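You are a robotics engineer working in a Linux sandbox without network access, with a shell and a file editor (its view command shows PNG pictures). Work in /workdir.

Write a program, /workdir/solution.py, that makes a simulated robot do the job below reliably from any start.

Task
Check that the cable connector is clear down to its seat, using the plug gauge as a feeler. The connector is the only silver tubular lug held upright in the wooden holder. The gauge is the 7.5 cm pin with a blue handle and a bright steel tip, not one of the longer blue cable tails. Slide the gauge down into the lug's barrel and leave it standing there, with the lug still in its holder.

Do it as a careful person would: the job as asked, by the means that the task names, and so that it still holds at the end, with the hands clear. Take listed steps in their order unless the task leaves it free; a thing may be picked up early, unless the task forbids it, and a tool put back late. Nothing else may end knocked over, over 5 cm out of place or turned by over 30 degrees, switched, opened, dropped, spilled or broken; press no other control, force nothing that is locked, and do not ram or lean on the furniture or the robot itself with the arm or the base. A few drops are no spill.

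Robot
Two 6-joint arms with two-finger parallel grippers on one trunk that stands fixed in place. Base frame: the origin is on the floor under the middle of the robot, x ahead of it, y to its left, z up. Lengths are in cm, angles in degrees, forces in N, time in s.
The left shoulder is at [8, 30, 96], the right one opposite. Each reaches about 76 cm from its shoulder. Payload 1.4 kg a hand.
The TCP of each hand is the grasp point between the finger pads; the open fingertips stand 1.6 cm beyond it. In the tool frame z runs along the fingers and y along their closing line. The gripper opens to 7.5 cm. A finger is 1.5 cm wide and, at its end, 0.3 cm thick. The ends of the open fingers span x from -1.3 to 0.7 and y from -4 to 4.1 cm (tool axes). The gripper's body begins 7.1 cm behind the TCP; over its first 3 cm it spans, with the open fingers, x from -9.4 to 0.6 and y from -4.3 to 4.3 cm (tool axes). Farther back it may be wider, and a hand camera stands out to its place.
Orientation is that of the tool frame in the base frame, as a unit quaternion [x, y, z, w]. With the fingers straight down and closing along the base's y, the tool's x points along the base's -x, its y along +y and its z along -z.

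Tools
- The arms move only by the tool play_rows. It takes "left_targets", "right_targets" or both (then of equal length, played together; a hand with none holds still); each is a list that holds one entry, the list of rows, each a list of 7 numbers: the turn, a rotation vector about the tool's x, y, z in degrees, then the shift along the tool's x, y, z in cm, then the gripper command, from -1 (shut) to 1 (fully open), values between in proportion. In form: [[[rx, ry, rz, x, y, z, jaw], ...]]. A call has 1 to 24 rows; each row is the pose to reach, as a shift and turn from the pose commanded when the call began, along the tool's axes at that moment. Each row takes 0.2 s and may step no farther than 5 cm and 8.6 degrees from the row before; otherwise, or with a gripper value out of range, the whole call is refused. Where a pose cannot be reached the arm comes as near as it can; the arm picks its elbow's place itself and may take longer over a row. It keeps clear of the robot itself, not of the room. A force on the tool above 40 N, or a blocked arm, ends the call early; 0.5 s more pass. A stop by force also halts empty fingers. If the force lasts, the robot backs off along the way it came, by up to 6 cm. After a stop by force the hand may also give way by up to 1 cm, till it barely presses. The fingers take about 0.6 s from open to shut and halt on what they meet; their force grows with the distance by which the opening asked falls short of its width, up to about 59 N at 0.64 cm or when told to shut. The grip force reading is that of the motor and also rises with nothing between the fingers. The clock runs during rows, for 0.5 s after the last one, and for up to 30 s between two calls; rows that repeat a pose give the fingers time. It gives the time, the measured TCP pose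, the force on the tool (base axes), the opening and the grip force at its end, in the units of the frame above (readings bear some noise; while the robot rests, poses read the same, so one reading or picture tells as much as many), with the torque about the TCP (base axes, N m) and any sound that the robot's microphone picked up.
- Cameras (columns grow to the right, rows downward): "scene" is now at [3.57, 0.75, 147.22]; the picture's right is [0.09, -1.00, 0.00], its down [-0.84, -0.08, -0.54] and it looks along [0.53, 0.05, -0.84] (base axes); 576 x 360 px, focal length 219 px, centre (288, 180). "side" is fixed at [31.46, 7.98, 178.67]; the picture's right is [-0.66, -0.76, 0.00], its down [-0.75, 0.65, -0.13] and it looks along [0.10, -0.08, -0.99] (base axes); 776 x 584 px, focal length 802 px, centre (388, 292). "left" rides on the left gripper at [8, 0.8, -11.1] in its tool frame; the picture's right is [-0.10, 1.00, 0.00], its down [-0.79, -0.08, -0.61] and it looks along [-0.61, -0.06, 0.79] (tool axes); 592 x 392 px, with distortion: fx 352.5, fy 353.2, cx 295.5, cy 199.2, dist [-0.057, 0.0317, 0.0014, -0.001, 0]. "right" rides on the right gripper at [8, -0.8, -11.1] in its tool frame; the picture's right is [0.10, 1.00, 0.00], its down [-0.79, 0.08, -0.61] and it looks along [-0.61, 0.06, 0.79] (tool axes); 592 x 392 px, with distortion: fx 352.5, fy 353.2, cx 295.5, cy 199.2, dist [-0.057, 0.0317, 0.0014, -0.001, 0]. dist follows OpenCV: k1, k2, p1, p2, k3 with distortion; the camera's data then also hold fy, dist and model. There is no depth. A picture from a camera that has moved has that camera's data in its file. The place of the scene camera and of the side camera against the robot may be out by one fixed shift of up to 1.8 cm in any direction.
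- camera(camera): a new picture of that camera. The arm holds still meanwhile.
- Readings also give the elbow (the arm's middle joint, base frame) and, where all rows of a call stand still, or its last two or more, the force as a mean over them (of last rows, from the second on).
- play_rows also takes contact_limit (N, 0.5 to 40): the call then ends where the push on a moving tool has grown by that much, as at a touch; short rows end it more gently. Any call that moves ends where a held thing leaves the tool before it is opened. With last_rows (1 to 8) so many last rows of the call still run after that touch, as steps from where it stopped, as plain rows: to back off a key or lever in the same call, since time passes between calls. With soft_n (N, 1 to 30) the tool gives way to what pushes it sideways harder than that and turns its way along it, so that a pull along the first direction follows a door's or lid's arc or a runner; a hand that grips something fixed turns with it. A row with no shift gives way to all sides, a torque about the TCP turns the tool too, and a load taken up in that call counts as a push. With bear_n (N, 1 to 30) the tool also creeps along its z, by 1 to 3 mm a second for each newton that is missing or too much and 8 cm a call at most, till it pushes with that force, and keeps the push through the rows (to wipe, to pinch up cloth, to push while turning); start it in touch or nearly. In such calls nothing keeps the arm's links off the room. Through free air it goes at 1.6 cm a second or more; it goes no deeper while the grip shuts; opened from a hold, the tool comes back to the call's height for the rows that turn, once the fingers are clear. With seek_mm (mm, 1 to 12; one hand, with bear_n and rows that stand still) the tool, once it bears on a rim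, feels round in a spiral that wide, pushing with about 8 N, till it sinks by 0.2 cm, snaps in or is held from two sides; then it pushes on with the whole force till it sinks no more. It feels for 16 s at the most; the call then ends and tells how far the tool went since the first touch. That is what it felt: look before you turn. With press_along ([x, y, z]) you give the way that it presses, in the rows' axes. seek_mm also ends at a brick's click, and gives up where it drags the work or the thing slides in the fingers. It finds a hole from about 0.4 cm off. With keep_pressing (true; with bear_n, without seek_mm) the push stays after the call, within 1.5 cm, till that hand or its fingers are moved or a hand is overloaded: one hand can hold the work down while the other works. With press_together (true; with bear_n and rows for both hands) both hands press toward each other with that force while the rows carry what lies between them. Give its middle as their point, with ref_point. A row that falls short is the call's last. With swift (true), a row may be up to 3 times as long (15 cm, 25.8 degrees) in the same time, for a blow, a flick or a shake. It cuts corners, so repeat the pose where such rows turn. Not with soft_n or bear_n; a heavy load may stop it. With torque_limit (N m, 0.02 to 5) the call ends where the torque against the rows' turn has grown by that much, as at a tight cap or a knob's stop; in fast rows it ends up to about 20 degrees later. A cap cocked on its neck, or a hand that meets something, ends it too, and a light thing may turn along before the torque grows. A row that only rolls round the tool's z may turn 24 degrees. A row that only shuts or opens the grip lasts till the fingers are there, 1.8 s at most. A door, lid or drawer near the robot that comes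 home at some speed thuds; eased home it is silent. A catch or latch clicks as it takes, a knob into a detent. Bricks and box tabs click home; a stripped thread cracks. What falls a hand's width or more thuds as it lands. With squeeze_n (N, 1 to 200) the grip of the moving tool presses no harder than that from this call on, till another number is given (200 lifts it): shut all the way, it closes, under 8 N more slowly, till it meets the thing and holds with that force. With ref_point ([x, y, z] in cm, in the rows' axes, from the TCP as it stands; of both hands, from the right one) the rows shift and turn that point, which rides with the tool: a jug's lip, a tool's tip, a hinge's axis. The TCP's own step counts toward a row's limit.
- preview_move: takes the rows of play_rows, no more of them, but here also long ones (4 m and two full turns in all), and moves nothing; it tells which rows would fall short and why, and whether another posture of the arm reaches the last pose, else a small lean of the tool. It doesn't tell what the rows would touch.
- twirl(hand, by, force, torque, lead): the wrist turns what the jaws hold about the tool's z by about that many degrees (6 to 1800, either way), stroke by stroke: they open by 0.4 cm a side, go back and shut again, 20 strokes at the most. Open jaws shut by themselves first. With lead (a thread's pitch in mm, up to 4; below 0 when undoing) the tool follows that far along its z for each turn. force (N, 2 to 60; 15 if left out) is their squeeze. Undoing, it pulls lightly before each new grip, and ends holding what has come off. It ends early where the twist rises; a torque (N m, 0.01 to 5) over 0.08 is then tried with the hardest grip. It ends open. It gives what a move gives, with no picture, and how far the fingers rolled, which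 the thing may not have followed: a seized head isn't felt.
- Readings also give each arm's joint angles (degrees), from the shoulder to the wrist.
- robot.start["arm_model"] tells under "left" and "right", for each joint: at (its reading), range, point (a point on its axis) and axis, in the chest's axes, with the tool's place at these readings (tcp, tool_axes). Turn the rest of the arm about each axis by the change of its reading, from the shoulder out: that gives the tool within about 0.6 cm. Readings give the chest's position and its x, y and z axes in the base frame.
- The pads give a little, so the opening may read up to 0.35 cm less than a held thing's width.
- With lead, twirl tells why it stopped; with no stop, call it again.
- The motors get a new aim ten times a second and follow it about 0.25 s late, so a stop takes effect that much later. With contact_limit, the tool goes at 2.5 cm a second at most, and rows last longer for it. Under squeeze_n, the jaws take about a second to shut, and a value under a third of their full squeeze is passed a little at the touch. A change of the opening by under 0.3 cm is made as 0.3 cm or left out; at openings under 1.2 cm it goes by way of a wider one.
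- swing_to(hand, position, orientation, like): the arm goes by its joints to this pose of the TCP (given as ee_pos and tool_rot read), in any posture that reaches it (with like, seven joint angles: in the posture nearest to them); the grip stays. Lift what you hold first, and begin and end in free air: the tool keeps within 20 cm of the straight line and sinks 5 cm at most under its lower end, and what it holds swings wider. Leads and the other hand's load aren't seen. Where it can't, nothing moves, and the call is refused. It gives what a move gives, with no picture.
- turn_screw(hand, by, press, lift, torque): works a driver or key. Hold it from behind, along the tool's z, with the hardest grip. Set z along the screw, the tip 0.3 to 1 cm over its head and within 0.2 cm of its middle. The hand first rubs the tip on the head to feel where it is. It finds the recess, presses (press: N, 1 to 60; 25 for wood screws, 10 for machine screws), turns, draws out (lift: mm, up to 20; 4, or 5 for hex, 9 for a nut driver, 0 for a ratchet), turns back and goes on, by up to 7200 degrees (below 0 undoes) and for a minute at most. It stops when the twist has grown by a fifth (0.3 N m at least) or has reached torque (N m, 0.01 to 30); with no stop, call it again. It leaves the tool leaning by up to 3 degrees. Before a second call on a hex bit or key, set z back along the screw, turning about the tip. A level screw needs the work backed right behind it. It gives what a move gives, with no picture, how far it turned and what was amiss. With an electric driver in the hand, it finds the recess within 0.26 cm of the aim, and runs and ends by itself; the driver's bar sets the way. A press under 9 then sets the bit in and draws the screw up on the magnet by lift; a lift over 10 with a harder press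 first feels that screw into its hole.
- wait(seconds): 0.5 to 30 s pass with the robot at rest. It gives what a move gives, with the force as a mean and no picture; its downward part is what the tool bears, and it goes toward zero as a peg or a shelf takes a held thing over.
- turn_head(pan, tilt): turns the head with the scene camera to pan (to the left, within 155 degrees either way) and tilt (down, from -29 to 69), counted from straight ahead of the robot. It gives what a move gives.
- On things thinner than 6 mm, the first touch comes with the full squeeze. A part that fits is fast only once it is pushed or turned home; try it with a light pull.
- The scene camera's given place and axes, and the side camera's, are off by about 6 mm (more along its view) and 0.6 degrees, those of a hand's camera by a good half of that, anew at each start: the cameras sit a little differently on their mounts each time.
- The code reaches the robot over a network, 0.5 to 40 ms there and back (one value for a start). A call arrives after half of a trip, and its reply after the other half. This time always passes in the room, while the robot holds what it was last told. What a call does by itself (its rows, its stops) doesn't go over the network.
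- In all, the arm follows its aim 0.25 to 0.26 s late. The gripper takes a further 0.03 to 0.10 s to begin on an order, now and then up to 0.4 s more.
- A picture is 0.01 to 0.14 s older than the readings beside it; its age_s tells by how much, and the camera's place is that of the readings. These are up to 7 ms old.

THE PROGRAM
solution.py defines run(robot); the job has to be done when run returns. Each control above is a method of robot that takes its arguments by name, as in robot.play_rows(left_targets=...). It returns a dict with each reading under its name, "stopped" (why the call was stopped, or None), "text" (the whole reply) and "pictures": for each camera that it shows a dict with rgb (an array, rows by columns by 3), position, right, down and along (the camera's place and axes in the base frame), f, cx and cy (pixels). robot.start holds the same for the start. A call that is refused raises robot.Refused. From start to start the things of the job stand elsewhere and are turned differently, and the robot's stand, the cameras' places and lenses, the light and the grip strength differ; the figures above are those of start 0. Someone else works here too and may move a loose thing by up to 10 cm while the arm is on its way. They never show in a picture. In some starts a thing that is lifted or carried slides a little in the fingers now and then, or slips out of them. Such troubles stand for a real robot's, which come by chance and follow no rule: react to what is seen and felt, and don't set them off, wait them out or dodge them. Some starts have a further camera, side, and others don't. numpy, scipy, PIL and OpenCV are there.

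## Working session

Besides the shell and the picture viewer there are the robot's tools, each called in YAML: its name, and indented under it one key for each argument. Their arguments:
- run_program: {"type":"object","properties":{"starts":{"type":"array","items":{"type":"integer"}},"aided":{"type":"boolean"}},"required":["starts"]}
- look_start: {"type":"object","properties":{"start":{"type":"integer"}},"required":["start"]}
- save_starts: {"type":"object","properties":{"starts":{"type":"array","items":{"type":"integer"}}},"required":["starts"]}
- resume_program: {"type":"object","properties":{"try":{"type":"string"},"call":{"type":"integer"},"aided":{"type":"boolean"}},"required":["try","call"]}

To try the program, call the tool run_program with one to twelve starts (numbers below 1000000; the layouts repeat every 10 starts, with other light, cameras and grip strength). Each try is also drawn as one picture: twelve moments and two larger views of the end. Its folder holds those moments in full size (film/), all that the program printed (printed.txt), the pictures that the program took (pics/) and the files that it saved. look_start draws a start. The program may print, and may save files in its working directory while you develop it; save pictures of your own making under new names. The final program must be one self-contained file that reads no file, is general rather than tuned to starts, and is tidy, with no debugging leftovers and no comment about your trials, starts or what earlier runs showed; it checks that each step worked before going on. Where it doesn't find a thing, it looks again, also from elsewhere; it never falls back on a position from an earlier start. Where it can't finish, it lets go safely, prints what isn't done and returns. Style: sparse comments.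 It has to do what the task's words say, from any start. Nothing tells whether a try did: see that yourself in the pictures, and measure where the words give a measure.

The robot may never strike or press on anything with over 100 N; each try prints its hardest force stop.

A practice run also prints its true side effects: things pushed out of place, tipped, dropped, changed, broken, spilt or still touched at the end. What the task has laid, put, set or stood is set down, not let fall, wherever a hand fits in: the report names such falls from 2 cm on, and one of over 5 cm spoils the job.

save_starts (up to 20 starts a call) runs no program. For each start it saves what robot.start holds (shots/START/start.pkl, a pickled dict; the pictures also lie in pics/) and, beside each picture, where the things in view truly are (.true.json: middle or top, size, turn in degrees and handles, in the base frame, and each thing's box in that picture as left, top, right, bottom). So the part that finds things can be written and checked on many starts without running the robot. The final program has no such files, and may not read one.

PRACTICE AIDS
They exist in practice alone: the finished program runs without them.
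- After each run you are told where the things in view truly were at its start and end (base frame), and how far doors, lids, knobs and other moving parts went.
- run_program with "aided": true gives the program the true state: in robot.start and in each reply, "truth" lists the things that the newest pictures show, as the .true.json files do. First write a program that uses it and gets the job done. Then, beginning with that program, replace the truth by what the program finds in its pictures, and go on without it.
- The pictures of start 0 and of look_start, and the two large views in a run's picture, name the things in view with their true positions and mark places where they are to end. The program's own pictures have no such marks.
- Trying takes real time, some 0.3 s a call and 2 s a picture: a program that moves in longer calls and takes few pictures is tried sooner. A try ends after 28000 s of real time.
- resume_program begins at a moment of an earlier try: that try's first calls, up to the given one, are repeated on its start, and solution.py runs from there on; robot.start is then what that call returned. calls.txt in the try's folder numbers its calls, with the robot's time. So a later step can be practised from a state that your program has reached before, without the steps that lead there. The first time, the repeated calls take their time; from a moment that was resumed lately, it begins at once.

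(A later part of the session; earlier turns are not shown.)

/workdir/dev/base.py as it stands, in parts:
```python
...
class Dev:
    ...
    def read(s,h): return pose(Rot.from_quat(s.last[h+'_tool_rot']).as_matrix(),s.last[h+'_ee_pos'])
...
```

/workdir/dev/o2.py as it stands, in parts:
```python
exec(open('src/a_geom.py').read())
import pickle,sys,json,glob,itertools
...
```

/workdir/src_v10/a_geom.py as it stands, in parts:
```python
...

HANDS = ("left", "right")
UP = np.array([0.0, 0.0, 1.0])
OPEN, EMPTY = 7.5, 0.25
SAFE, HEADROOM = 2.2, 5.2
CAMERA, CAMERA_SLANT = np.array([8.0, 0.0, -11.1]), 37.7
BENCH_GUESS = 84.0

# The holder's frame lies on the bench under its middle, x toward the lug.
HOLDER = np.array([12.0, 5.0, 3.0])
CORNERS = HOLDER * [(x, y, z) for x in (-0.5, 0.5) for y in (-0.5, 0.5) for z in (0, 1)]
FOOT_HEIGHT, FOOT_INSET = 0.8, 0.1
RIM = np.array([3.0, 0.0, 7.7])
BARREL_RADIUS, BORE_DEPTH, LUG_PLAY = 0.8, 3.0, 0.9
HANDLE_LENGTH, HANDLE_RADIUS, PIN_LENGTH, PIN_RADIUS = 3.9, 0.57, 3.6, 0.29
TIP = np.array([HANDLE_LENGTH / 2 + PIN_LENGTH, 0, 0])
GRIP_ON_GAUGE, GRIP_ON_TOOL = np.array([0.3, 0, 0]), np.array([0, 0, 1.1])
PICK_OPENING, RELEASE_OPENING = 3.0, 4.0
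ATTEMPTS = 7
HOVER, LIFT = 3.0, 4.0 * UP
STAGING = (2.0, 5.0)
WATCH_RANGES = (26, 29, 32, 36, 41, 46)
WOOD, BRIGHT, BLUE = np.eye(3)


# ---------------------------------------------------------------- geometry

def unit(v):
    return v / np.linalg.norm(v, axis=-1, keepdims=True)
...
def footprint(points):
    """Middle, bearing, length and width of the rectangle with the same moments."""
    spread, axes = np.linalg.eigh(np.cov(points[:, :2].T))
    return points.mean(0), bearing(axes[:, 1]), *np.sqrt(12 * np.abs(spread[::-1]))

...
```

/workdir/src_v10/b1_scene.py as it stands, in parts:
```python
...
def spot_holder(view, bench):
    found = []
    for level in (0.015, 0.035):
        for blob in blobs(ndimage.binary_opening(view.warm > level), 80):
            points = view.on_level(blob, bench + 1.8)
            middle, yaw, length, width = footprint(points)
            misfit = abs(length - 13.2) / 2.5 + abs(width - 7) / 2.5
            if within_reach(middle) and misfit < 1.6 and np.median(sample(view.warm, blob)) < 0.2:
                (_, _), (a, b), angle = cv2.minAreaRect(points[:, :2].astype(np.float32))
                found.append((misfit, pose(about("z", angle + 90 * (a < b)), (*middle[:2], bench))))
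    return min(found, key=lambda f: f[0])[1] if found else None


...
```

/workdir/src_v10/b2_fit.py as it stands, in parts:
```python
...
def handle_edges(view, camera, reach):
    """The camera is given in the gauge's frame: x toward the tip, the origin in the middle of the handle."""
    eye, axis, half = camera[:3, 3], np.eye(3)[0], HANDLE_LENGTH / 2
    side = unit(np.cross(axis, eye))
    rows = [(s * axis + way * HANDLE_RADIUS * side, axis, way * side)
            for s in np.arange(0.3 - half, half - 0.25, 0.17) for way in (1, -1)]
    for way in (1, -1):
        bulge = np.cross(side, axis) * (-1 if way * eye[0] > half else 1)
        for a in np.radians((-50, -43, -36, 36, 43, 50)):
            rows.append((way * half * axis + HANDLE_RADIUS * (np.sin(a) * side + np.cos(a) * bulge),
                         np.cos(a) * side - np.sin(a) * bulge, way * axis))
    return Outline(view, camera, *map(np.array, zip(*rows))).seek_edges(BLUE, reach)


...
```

```bash
cd /workdir; python - <<'E'
p='src/a_geom.py'; s=open(p).read()
a=s.index('HANDS = ('); b=s.index('# ---------------------------------------------------------------- geometry')
s='''"""Stands the plug gauge in the barrel of the cable lug.

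One hand takes the gauge and holds it upright over the lug; the camera of the other hand guides the pin in.
Poses are 4 x 4 matrices, lengths are in cm and angles in degrees.
"""
'''+s[:a]+'''HANDS = ("left", "right")
UP = np.array([0.0, 0.0, 1.0])
WOOD, BRIGHT, BLUE = np.eye(3)  # the layers of a View
CAMERA, CAMERA_SLANT = np.array([8.0, 0.0, -11.1]), 37.7
BENCH_GUESS = 84.0

# The holder's frame lies on the bench under its middle, x toward the lug.
HOLDER = np.array([12.0, 5.0, 3.0])
CORNERS = HOLDER * [(x, y, z) for x in (-0.5, 0.5) for y in (-0.5, 0.5) for z in (0, 1)]
FOOT_HEIGHT, FOOT_INSET = 0.8, 0.1
RIM = np.array([3.0, 0.0, 7.7])
BARREL_RADIUS, BORE_DEPTH, LUG_PLAY = 0.8, 3.0, 0.9

# The gauge's frame lies in the middle of its handle, x toward the tip.
HANDLE_LENGTH, HANDLE_RADIUS, PIN_LENGTH, PIN_RADIUS = 3.9, 0.57, 3.6, 0.29
TIP = np.array([HANDLE_LENGTH / 2 + PIN_LENGTH, 0, 0])
GRIP_ON_GAUGE, GRIP_ON_TOOL = np.array([0.3, 0, 0]), np.array([0, 0, 1.1])

OPEN, RELEASE_OPENING, PICK_OPENING, EMPTY = 7.5, 4.0, 3.0, 0.25
SAFE, HEADROOM = 2.2, 5.2
HOVER, LIFT = 3.0, 4.0 * UP
STAGING = (2.0, 5.0)  # the tip waits this far over the mouth and short of it
WATCH_RANGES = (26, 29, 32, 36, 41, 46)
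ATTEMPTS = 7


'''+s[b:]
open(p,'w').write(s)
p='src/b1_scene.py'; s=open(p).read()
s='\n\n# ---------------------------------------------------------------- the head camera\n\n'+s.lstrip('\n')
s=s.replace("middle, yaw, length, width = footprint(points)","middle, _, length, width = footprint(points)")
open(p,'w').write(s)
p='src/b2_fit.py'; s=open(p).read()
s='\n\n# ---------------------------------------------------------------- the hand cameras\n\n'+s.lstrip('\n')
s=s.replace('''"""The camera is given in the gauge's frame: x toward the tip, the origin in the middle of the handle."""''','''"""The handle's outline, for a camera given in the gauge's frame."""''')
open(p,'w').write(s)
E
sh dev/build.sh final; sed -n '/the job$/,/def clear_view/p' solution.py; sed -n '/def insert/,/def free_hands/p' solution.py
```

```text
# ---------------------------------------------------------------- the job

class Watch:
    """The free hand's camera, looking at the lug from two sides. What it finds is in the holder's frame."""

    def __init__(self, arm, posts):
        self.arm, self.planned, self.posts, self.rim = arm, posts, list(posts), RIM

    def step_aside(self):
        """Turns both posts a little about the lug, so that something else lies behind the pin."""
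        arm, rim = self.arm, place(self.arm.room.holder, RIM)
        for angle in arm.rng.uniform(-14, 14, 4):
            posts = pose(about("z", angle), rim) @ shifted(self.planned, -rim)
            if comfort(*arm.rate(posts, OPEN, HEADROOM)).min() > 1.3:
                self.posts = sorted(posts, key=lambda post: distance_between(post, arm.aim))
                return

    def sight(self):
        arm, post = self.arm, self.posts[0]
        if np.linalg.norm(post - arm.aim) > 0.1:
            arm.travel(post, OPEN)
        view = arm.look()
        camera = fit_holder(view, arm.room.holder, 75)
        if camera is None:
            raise Trouble("the holder is not where it was")
        off = holder_seen(arm, view, camera, arm.room.holder) - arm.room.holder[:3, 3]
        if np.linalg.norm(off) > 0.14 * np.linalg.norm(camera[:3, 3] - RIM):
            raise Trouble("the holder has been moved")
        return view, camera

    def sights(self):
        first = self.sight()
        self.posts.reverse()
        return [first, self.sight()]

    def find_rim(self, sights):
        pixels, contrasts = zip(*(find_mouth(*sight, self.rim) for sight in sights))
        rim = triangulate(sights, pixels, self.rim)
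        if min(contrasts) > 0.3 and np.all(np.abs(rim - RIM) < (1.1, 0.7, 0.3)):
            self.rim = rim
        return max(contrasts) > 0.3

    def gauge(self, guess, with_rim=False):
        for search in (50, 70, 90):
            sights = self.sights()
            gauge = track_gauge(sights, guess, search)
            if gauge is not None and (not with_rim or self.find_rim(sights)):
                return gauge
            self.step_aside()
        raise Trouble("the gauge and the lug's mouth are not seen")

    def seated(self, gauge, play=0.0):
        """Whether the pin passes through the mouth and ends at the seat; the lug has some play in its slot."""
        depth = (self.rim - place(gauge, TIP))[2]
        miss = np.linalg.norm(np.cross(self.rim - gauge[:3, 3], gauge[:3, 0]))
        return abs(depth - BORE_DEPTH) < 0.5 + play / 3 and miss < BARREL_RADIUS + play and gauge[2, 0] < -0.88


def holder_seen(arm, view, camera, holder):
    """The holder's place as the arm reckons it; the fingers' reading is truer than the camera's direction."""
    tcp = arm.pose[:3, 3]
    return tcp - holder[:3, :3] @ place(camera @ np.linalg.inv(view.pose), tcp)


def way_back(arm):
    return 0.7 * UP - 5.5 * heading(bearing(arm.pose[:3, 2]))


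def guide(arm, off, lean, allowed, stance):
    """One step for a pin that leans, with its tip off the mouth. Tells whether it was lowered into the mouth."""
    focus = place(np.linalg.inv(arm.grasp), TIP)
    tip, wide, askew = place(arm.pose, focus), np.linalg.norm(off[:2]), np.linalg.norm(lean)
    if off[2] < 0.25 and wide < 2:
        arm.settle(shifted(arm.pose, (1.6 - off[2]) * UP), 0.3, 2, focus)
        return False
    if wide < 0.1 + 0.12 * off[2] and off[2] < 1.4 and askew < allowed:
        arm.sink(tip - off, off[2] + BORE_DEPTH + 0.8, focus)
        return True
    target = tip - off + UP * (1.4 if wide > 0.8 else 0.9)
    if wide > 2 and off[2] < 1.2:
        target[:2] += off[:2] * 2 / wide
    righting = lean * (1 - (allowed - 2.7) / askew) if askew > allowed - 1 else np.zeros(3)
    goal = pose(turn(righting), target) @ shifted(arm.pose, -tip)
    if angle_between(goal, stance) > 20 or arm.linkage.solve(goal)[1] < 0:
        raise Trouble("the gauge sits askew in the fingers")
    arm.settle(goal, 0.08, 4, focus)
    return False


class Job:
    def __init__(self, robot):
        self.robot, self.room = robot, Room()
        readings = dict(robot.start)
        self.arms = left, right = [Arm(robot, name, readings, self.room) for name in HANDS]
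        left.other, right.other = right, left
        self.bench_map, self.handles, self.scene_shift = None, [], np.zeros(3)
        self.haven = self.watch = None

    @property
    def carrier(self):
        return next((arm for arm in self.arms if arm.grasp is not None), None)

    def clear_view(self):
    def insert(self, arm):
        """Guides the pin into the barrel by the other hand's camera, and lets go once it is seen at the seat."""
        _, facing, posts = plan_insertion(arm, arm.grasp)
        if facing is None:
            raise Trouble("there is no room for the hand at the lug")
        holder, watch = self.room.holder, Watch(arm.other, posts)
        stance = upright(place(holder, RIM), facing, *STAGING) @ arm.grasp
        arm.other.park()
        arm.travel(stance)
        self.watch, doubted = watch, False
        gauge = watch.gauge(np.linalg.inv(holder) @ arm.pose @ np.linalg.inv(arm.grasp), with_rim=True)
        probes = [np.zeros(3), np.zeros(3), *ring(0.25, 5)[[0, 2, 4, 1, 3]], *ring(0.45, 5)]
        for tries in range(60):
            if watch.seated(gauge):
                self.let_go(arm, RELEASE_OPENING, way_back(arm))
                if not watch.seated(watch.gauge(gauge), LUG_PLAY):
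                    raise Trouble("the gauge did not stay in the barrel")
                return
            in_hand = np.linalg.inv(arm.pose) @ holder @ gauge
            off = holder[:3, :3] @ (place(gauge, TIP) - watch.rim - probes[0])
            lean = holder[:3, :3] @ np.degrees(np.cross(gauge[:3, 0], -UP))
            if guide(arm, off, lean, np.interp(tries, (4, 12), (3.5, 6.5)), stance):
                probes.append(probes.pop(0))  # should the pin land on the rim, the next try aims a little aside
            if tries > 5 and tries % 3 == 0:
                watch.step_aside()
            guess = np.linalg.inv(holder) @ arm.pose @ in_hand
            height = place(guess, TIP)[2] - RIM[2]
            gauge = watch.gauge(guess, with_rim=height > 1)
            doubted = not doubted and height > -0.5 and gauge[:3, 0] @ guess[:3, 0] < np.cos(np.radians(7))
            if doubted:  # a sudden tilt counts only once it is seen again
                gauge = guess
        raise Trouble("the pin did not go down into the barrel")

    def free_hands(self):
```

```bash
cd /workdir; ls; wc -l solution.py; md5sum solution.py; python -c "import ast;ast.parse(open('solution.py').read())"; grep -n "open(\|truth\|note(\|print(" solution.py | head -40
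```

```text
data
dev
pics
runs
shots
solution.py
src
src_v10
src_v7
src_v8
src_v9
start0
1281 solution.py
3fb77ac9ce121de4c58a7d502e62203c  solution.py
241:def footprint(points):
258:            middle, _, length, width = footprint(points)
274:        middle, _, length, width = footprint(view.on_level(core, bench + 0.6))
524:        middle, yaw, length, _ = footprint(view.on_level(core, bench + HANDLE_RADIUS))
1275:        print("The gauge stands in the lug's barrel, down at the seat.")
1277:        print(f"Not done: the gauge is not in the lug's barrel ({trouble}).")
1281:        print(f"Not done: the hands are not back at rest ({error}).")
```

```bash
cd /workdir; sed -n 1,330p solution.py
```

```text
"""Stands the plug gauge in the barrel of the cable lug.

One hand takes the gauge and holds it upright over the lug; the camera of the other hand guides the pin in.
Poses are 4 x 4 matrices, lengths are in cm and angles in degrees.
"""
from functools import cache

import cv2
import numpy as np
from scipy import ndimage
from scipy.sparse.csgraph import dijkstra
from scipy.spatial.transform import Rotation

HANDS = ("left", "right")
UP = np.array([0.0, 0.0, 1.0])
WOOD, BRIGHT, BLUE = np.eye(3)  # the layers of a View
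CAMERA, CAMERA_SLANT = np.array([8.0, 0.0, -11.1]), 37.7
BENCH_GUESS = 84.0

# The holder's frame lies on the bench under its middle, x toward the lug.
HOLDER = np.array([12.0, 5.0, 3.0])
CORNERS = HOLDER * [(x, y, z) for x in (-0.5, 0.5) for y in (-0.5, 0.5) for z in (0, 1)]
FOOT_HEIGHT, FOOT_INSET = 0.8, 0.1
RIM = np.array([3.0, 0.0, 7.7])
BARREL_RADIUS, BORE_DEPTH, LUG_PLAY = 0.8, 3.0, 0.9

# The gauge's frame lies in the middle of its handle, x toward the tip.
HANDLE_LENGTH, HANDLE_RADIUS, PIN_LENGTH, PIN_RADIUS = 3.9, 0.57, 3.6, 0.29
TIP = np.array([HANDLE_LENGTH / 2 + PIN_LENGTH, 0, 0])
GRIP_ON_GAUGE, GRIP_ON_TOOL = np.array([0.3, 0, 0]), np.array([0, 0, 1.1])

OPEN, RELEASE_OPENING, PICK_OPENING, EMPTY = 7.5, 4.0, 3.0, 0.25
SAFE, HEADROOM = 2.2, 5.2
HOVER, LIFT = 3.0, 4.0 * UP
STAGING = (2.0, 5.0)  # the tip waits this far over the mouth and short of it
WATCH_RANGES = (26, 29, 32, 36, 41, 46)
ATTEMPTS = 7


# ---------------------------------------------------------------- geometry

def unit(v):
    return v / np.linalg.norm(v, axis=-1, keepdims=True)


def wrap(degrees):
    return (degrees + 180) % 360 - 180


def heading(degrees):
    return np.array([np.cos(np.radians(degrees)), np.sin(np.radians(degrees)), 0.0])


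def bearing(v):
    return np.degrees(np.arctan2(v[1], v[0]))


def turn(vector):
    return Rotation.from_rotvec(np.reshape(vector, (-1, 3)), degrees=True).as_matrix().reshape(np.shape(vector) + (3,))


def turn_of(matrix):
    return Rotation.from_matrix(matrix).as_rotvec(degrees=True)


def about(axis, degrees):
    return turn(np.multiply.outer(degrees, np.eye(3)["xyz".index(axis)]))


def pose(rotation=np.eye(3), position=(0, 0, 0)):
    rotation, position = np.asarray(rotation), np.asarray(position, float)
    T = np.zeros(np.broadcast_shapes(rotation.shape[:-2], position.shape[:-1]) + (4, 4))
    T[..., :3, :3], T[..., :3, 3], T[..., 3, 3] = rotation, position, 1
    return T


def place(T, points):
    return np.asarray(points) @ np.swapaxes(T[..., :3, :3], -1, -2) + (
        T[..., None, :3, 3] if T.ndim > 2 else T[:3, 3])


def shifted(T, by):
    return pose(position=by) @ T


def distance_between(A, B):
    return np.linalg.norm(A[..., :3, 3] - B[..., :3, 3], axis=-1)


def angle_between(A, B):
    cosine = ((A[..., :3, :3] * B[..., :3, :3]).sum((-1, -2)) - 1) / 2
    return np.degrees(np.arccos(np.clip(cosine, -1, 1)))


def straight(A, B, count):
    s = np.linspace(0, 1, count + 1)[1:, None]
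    return pose(turn(s * turn_of(B[:3, :3] @ A[:3, :3].T)) @ A[:3, :3], (1 - s) * A[:3, 3] + s * B[:3, 3])


def grid(*values):
    return [a.ravel().astype(float) for a in np.meshgrid(*values, indexing="ij")]


def tool_axes(yaw, pitch):
    """Fingers swung from straight down toward the bearing yaw, the camera on the low side."""
    return about("z", yaw) @ about("y", -np.asarray(pitch, float)) @ np.diag([-1.0, 1.0, -1.0])


# ---------------------------------------------------------------- arm model

class Linkage:
    """Closed-form kinematics of one arm, and a cover of spheres for its links."""

    LEVEL = tool_axes(0, 90)
    UPPER_ARM = [(0, 0, z, 4.5) for z in (8, 14, 20, 26)]
    FOREARM = [(2, 0, 4, 5.5), (8, 0, 6, 4), (13, 0, 6, 3.6), (18, 0, 6, 3.6), (24.5, 1.5, 6, 4), (24.5, -1.5, 6, 4)]
    WRIST = [(3.5, 0, 3.5, 3.6), (7.4, 0, 7.5, 4.5)]
    HAND = [(-4.3, 0, z, 3.4) for z in (-11, -14.5, -18)] + [
        (x, y, -8.4, 1.7) for x in (-8.1, -4.3, -0.7) for y in (-3, 0, 3)] + [
        (0.5, 0.3, -13.4, 1), (3, 0.5, -13, 1), (5.5, 0.7, -12.6, 1), (8.7, 0.9, -12, 1.9)]
    FINGER = [(-0.1, 0.2, 1.0, 0.6), (-0.4, 0.3, -0.5, 1.0), (-0.9, 0.5, -2.6, 1.5),
              (-0.9, 1.0, -5.3, 1.9), (-4.0, 1.0, -5.3, 2.0), (-7.8, 1.0, -6.3, 1.7)]

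    def __init__(self, model, chest):
        keep = [0, 1, 3, 4, 5, 6]
        at, axes = np.array(model["at"])[keep], unit(np.array(model["axis"], float)[keep])
        points = np.array(model["point"])[keep] + chest
        T, senses = np.eye(4), []
        for i, angle in enumerate((0, 0, 90, 0, 90, 0)):
            rotation = turn(axes[i] * (angle - at[i]))
            senses.append(np.sign((T[:3, :3] @ axes[i]).sum()))
            step = pose(rotation, points[i] - rotation @ points[i])
            points[i] = place(T, points[i])
            T = T @ step
        centre = np.array([points[4, 0], points[0, 1], points[3, 2]])
        self.base = np.r_[points[0, :2], points[1, 2]]
        self.reach = points[1, 0] - points[0, 0]
        self.upper = points[2, 2] - points[1, 2]
        self.fore = (points[3] - points[2]) * [1, 0, 1]
        self.wrist = centre[0] - points[3, 0]
        self.tcp = place(T, np.array(model["tcp"]) + chest) - centre
        limits = (np.array(model["range"])[keep].T - [0, 0, 90, 0, 90, 0]) * senses
        self.low, self.high = limits.min(0), limits.max(0)

    def frames(self, q):
        a = np.moveaxis(np.asarray(q, float), -1, 0)
        upper = pose(about("z", a[0]), self.base) @ pose(about("y", a[1]), (self.reach, 0, 0))
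        fore = upper @ pose(about("y", a[2]), (0, 0, self.upper))
        wrist = fore @ pose(about("y", a[3]), self.fore)
        tool = wrist @ pose(about("z", a[4]) @ about("x", a[5]), (self.wrist, 0, 0)) @ pose(self.LEVEL, self.tcp)
        return upper, fore, wrist, tool

    def solve(self, T):
        """Joint angles for tool poses, and how far inside their ranges they are (below 0: unreachable)."""
        R = T[..., :3, :3] @ self.LEVEL.T
        w = T[..., :3, 3] - R @ self.tcp - self.base
        yaw = np.degrees(np.arctan2(w[..., 1], w[..., 0]))
        M = about("z", -yaw) @ R
        pitch = np.arctan2(-M[..., 2, 0], M[..., 0, 0])
        r = np.hypot(w[..., 0], w[..., 1]) - self.reach - self.wrist * np.cos(pitch)
        z = w[..., 2] + self.wrist * np.sin(pitch)
        fore = np.linalg.norm(self.fore)
        cosine = (r * r + z * z - self.upper ** 2 - fore ** 2) / (2 * self.upper * fore)
        bend = np.arccos(np.clip(cosine, -1, 1))
        shoulder = np.arctan2(r, z) - np.arctan2(fore * np.sin(bend), self.upper + fore * np.cos(bend))
        elbow = bend - np.arctan2(self.fore[0], self.fore[2])
        q = wrap(np.degrees(np.stack([
            np.radians(yaw), shoulder, elbow, pitch - shoulder - elbow,
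            np.arcsin(np.clip(M[..., 1, 0], -1, 1)), np.arctan2(-M[..., 1, 2], M[..., 1, 1])], -1)))
        margin = np.minimum(q - self.low, self.high - q).min(-1)
        return q, np.minimum(margin, (np.degrees(bend) - 12) / 2)

    def spheres(self, q, opening, extra=()):
        fingers = [(x, side * (y + opening / 2), z, r) for x, y, z, r in self.FINGER for side in (1, -1)]
        parts = [np.array(p, float) for p in (self.UPPER_ARM, self.FOREARM, self.WRIST,
                                              self.HAND + fingers + list(extra))]
        centres = [place(F, p[:, :3]) for F, p in zip(self.frames(q), parts)]
        return np.concatenate(centres, -2), np.concatenate([p[:, 3] for p in parts])


# ---------------------------------------------------------------- pictures

class View:
    def __init__(self, picture):
        rgb = picture["rgb"].astype(np.float32) + 4
        smooth = cv2.GaussianBlur(rgb, (0, 0), 0.8)
        red, green, blue = np.moveaxis(smooth / smooth.sum(-1, keepdims=True), -1, 0)
        self.rgb = cv2.GaussianBlur(rgb, (0, 0), 0.6)
        self.light = smooth.mean(-1)
        self.warm, self.blue = red - green, blue - np.maximum(red, green)
        self.red, self.green = red + blue - 2 * green, green - (red + blue) / 2
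        r, g, b = np.moveaxis(self.rgb, -1, 0)
        self.layers = np.stack([r - g, (r + g + b) / 4, np.clip(400 * (b - (r + g) / 2) / (r + g + b + 30), 0, 80)], -1)
        axes = np.column_stack([picture["right"], picture["down"], picture["along"]])
        self.pose = pose(Rotation.from_matrix(axes).as_matrix(), picture["position"])
        self.focal = np.array([picture["f"], picture.get("fy", picture["f"])])
        self.centre = np.array([picture["cx"], picture["cy"]])
        self.dist = np.array(picture.get("dist", np.zeros(5)), float)
        self.size = np.array(self.rgb.shape[1::-1])

    def bend(self, n):
        k1, k2, p1, p2, k3 = self.dist
        x, y = n[..., 0], n[..., 1]
        r = np.minimum(x * x + y * y, 1.5)
        return n * (r * (k1 + r * (k2 + r * k3)))[..., None] + np.stack(
            [2 * p1 * x * y + p2 * (r + 2 * x * x), p1 * (r + 2 * y * y) + 2 * p2 * x * y], -1)

    def project(self, points, camera=None):
        camera = self.pose if camera is None else camera
        local = (np.asarray(points) - camera[:3, 3]) @ camera[:3, :3]
        n = local[..., :2] / np.maximum(local[..., 2:], 0.5)
        return (n + self.bend(n)) * self.focal + self.centre

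    def rays(self, pixels):
        n = bent = (np.asarray(pixels, float) - self.centre) / self.focal
        for _ in range(5):
            n = bent - self.bend(n)
        return unit(np.concatenate([n, np.ones_like(n[..., :1])], -1)) @ self.pose[:3, :3].T

    def on_level(self, pixels, z):
        rays = self.rays(pixels)
        return self.pose[:3, 3] + rays * (z - self.pose[2, 3]) / np.minimum(rays[..., 2:], -0.02)

    def shows(self, pixels, border=0):
        return np.all((pixels >= border) & (pixels <= self.size - 1 - border), -1)


def sample(image, pixels):
    flat = np.asarray(pixels, np.float32).reshape(-1, 2)[:, ::-1].T
    layers = [ndimage.map_coordinates(layer, flat, order=1, mode="nearest")
              for layer in np.moveaxis(np.atleast_3d(image), -1, 0)]
    return np.stack(layers, -1).reshape(np.shape(pixels)[:-1] + image.shape[2:])


def blobs(mask, least):
    labels, _ = ndimage.label(mask, np.ones((3, 3)))
    found = [np.column_stack(index[::-1]) for index in ndimage.value_indices(labels, ignore_value=0).values()]
    return sorted((b for b in found if len(b) >= least), key=len, reverse=True)


def footprint(points):
    """Middle, bearing, length and width of the rectangle with the same moments."""
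    spread, axes = np.linalg.eigh(np.cov(points[:, :2].T))
    return points.mean(0), bearing(axes[:, 1]), *np.sqrt(12 * np.abs(spread[::-1]))


# ---------------------------------------------------------------- the head camera

def within_reach(point):
    return 25 < point[0] < 85 and abs(point[1]) < 60


def spot_holder(view, bench):
    found = []
    for level in (0.015, 0.035):
        for blob in blobs(ndimage.binary_opening(view.warm > level), 80):
            points = view.on_level(blob, bench + 1.8)
            middle, _, length, width = footprint(points)
            misfit = abs(length - 13.2) / 2.5 + abs(width - 7) / 2.5
            if within_reach(middle) and misfit < 1.6 and np.median(sample(view.warm, blob)) < 0.2:
                (_, _), (a, b), angle = cv2.minAreaRect(points[:, :2].astype(np.float32))
                found.append((misfit, pose(about("z", angle + 90 * (a < b)), (*middle[:2], bench))))
    return min(found, key=lambda f: f[0])[1] if found else None


def spot_handles(view, bench):
    """Blue things on the bench that may be the gauge's handle, the likeliest first."""
    found = []
    for blob in blobs(view.blue > 0.09, 8):
        strength = sample(view.blue, blob)
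        core = blob[strength > max(0.09, 0.5 * strength.max())]
        if len(core) < 6 or strength.max() < 0.12:
            continue
        middle, _, length, width = footprint(view.on_level(core, bench + 0.6))
        if within_reach(middle) and 1.5 < length < 7.5 and width < 2.5:
            found.append((abs(length - HANDLE_LENGTH), middle))
    return [middle for _, middle in sorted(found, key=lambda f: f[0])]


class BenchMap:
    """The bare part of the bench top, and the bearing of its depth direction."""

    def __init__(self, view, bench):
        x, y = np.meshgrid(np.arange(25, 90, 0.5), np.arange(-60, 60, 0.5), indexing="ij")
        self.cells = np.stack([x, y, np.full_like(x, bench)], -1)
        pixels = view.project(self.cells)
        top = (np.abs(sample(view.green, pixels) - 0.044) < 0.036) & (sample(view.warm, pixels) < 0)
        top &= view.shows(pixels)
        if top.sum() < 2000:
            raise Trouble("the bench top is not in view")
        light = sample(view.light, pixels)
        top &= np.abs(np.log(light / np.median(light[top]))) < 0.45
        for speck in blobs(~top, 1):
            top[speck[:, 1], speck[:, 0]] = len(speck) < 25
        self.bare, self.blue = ndimage.binary_opening(top, iterations=2), sample(view.blue, pixels) > 0.09
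        edge = x[self.bare.argmax(0), 0][60:180]
        self.yaw = -np.degrees(np.arctan(np.median(edge[60:] - edge[:60]) / 30))

    def berths(self, vacated, holder):
        """Poses for the gauge to lie in, and how much bare bench there is around it and the fingers behind it."""
        on_bench = np.cumsum(self.bare, 0) > 0
        freed = on_bench & (np.linalg.norm((self.cells - vacated)[..., :2], axis=-1) < 5)
        tails = ndimage.binary_dilation(self.blue & on_bench & ~freed, iterations=8)  # their bare ends hardly show
        bare = (self.bare | freed) & ~tails
        bare &= np.any(np.abs(place(np.linalg.inv(holder), self.cells)) > HOLDER / 2 + 1, axis=-1)
        room = ndimage.distance_transform_edt(np.pad(bare, 1))[1:-1, 1:-1] / 2
        spots = self.cells[::2, ::6][room[::2, ::6] > 2.5] + HANDLE_RADIUS * UP
        gauges = pose(about("z", np.arange(0, 360, 15)), spots[:, None]).reshape(-1, 4, 4)
        probes = place(gauges, [(-3, 0, 0), (0, 0, 0), TIP]) - self.cells[0, 0]
        rooms = (sample(room, 2 * probes[..., 1::-1]) + (0, 0, 2)).min(1)
        return gauges[rooms > 2.5], rooms[rooms > 2.5]


def spot_crimper(view, bench, yaw):
    """The crimper's frame lies under the red handle of its valve."""
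    body = np.zeros(view.warm.shape, np.float32)
    for blob in blobs(ndimage.binary_opening(view.warm > 0.11), 30):
        middle = view.on_level(blob.mean(0), bench + 9)
        body[blob[:, 1], blob[:, 0]] = middle[0] < 105 and abs(middle[1]) < 50
    score = np.where(cv2.blur(body, (41, 41)) > 0.12, view.red, 0)
    if score.max() < 0.25:
        return None
    handle = max(blobs(score > 0.7 * score.max(), 1), key=lambda b: sample(score, b).sum())
    return pose(about("z", yaw), (*view.on_level(handle.mean(0), bench + 9.4)[:2], bench))


# ---------------------------------------------------------------- the hand cameras

def peak(values):
    """Where along the last axis the values are largest, to a fraction of a step, and how large."""
```

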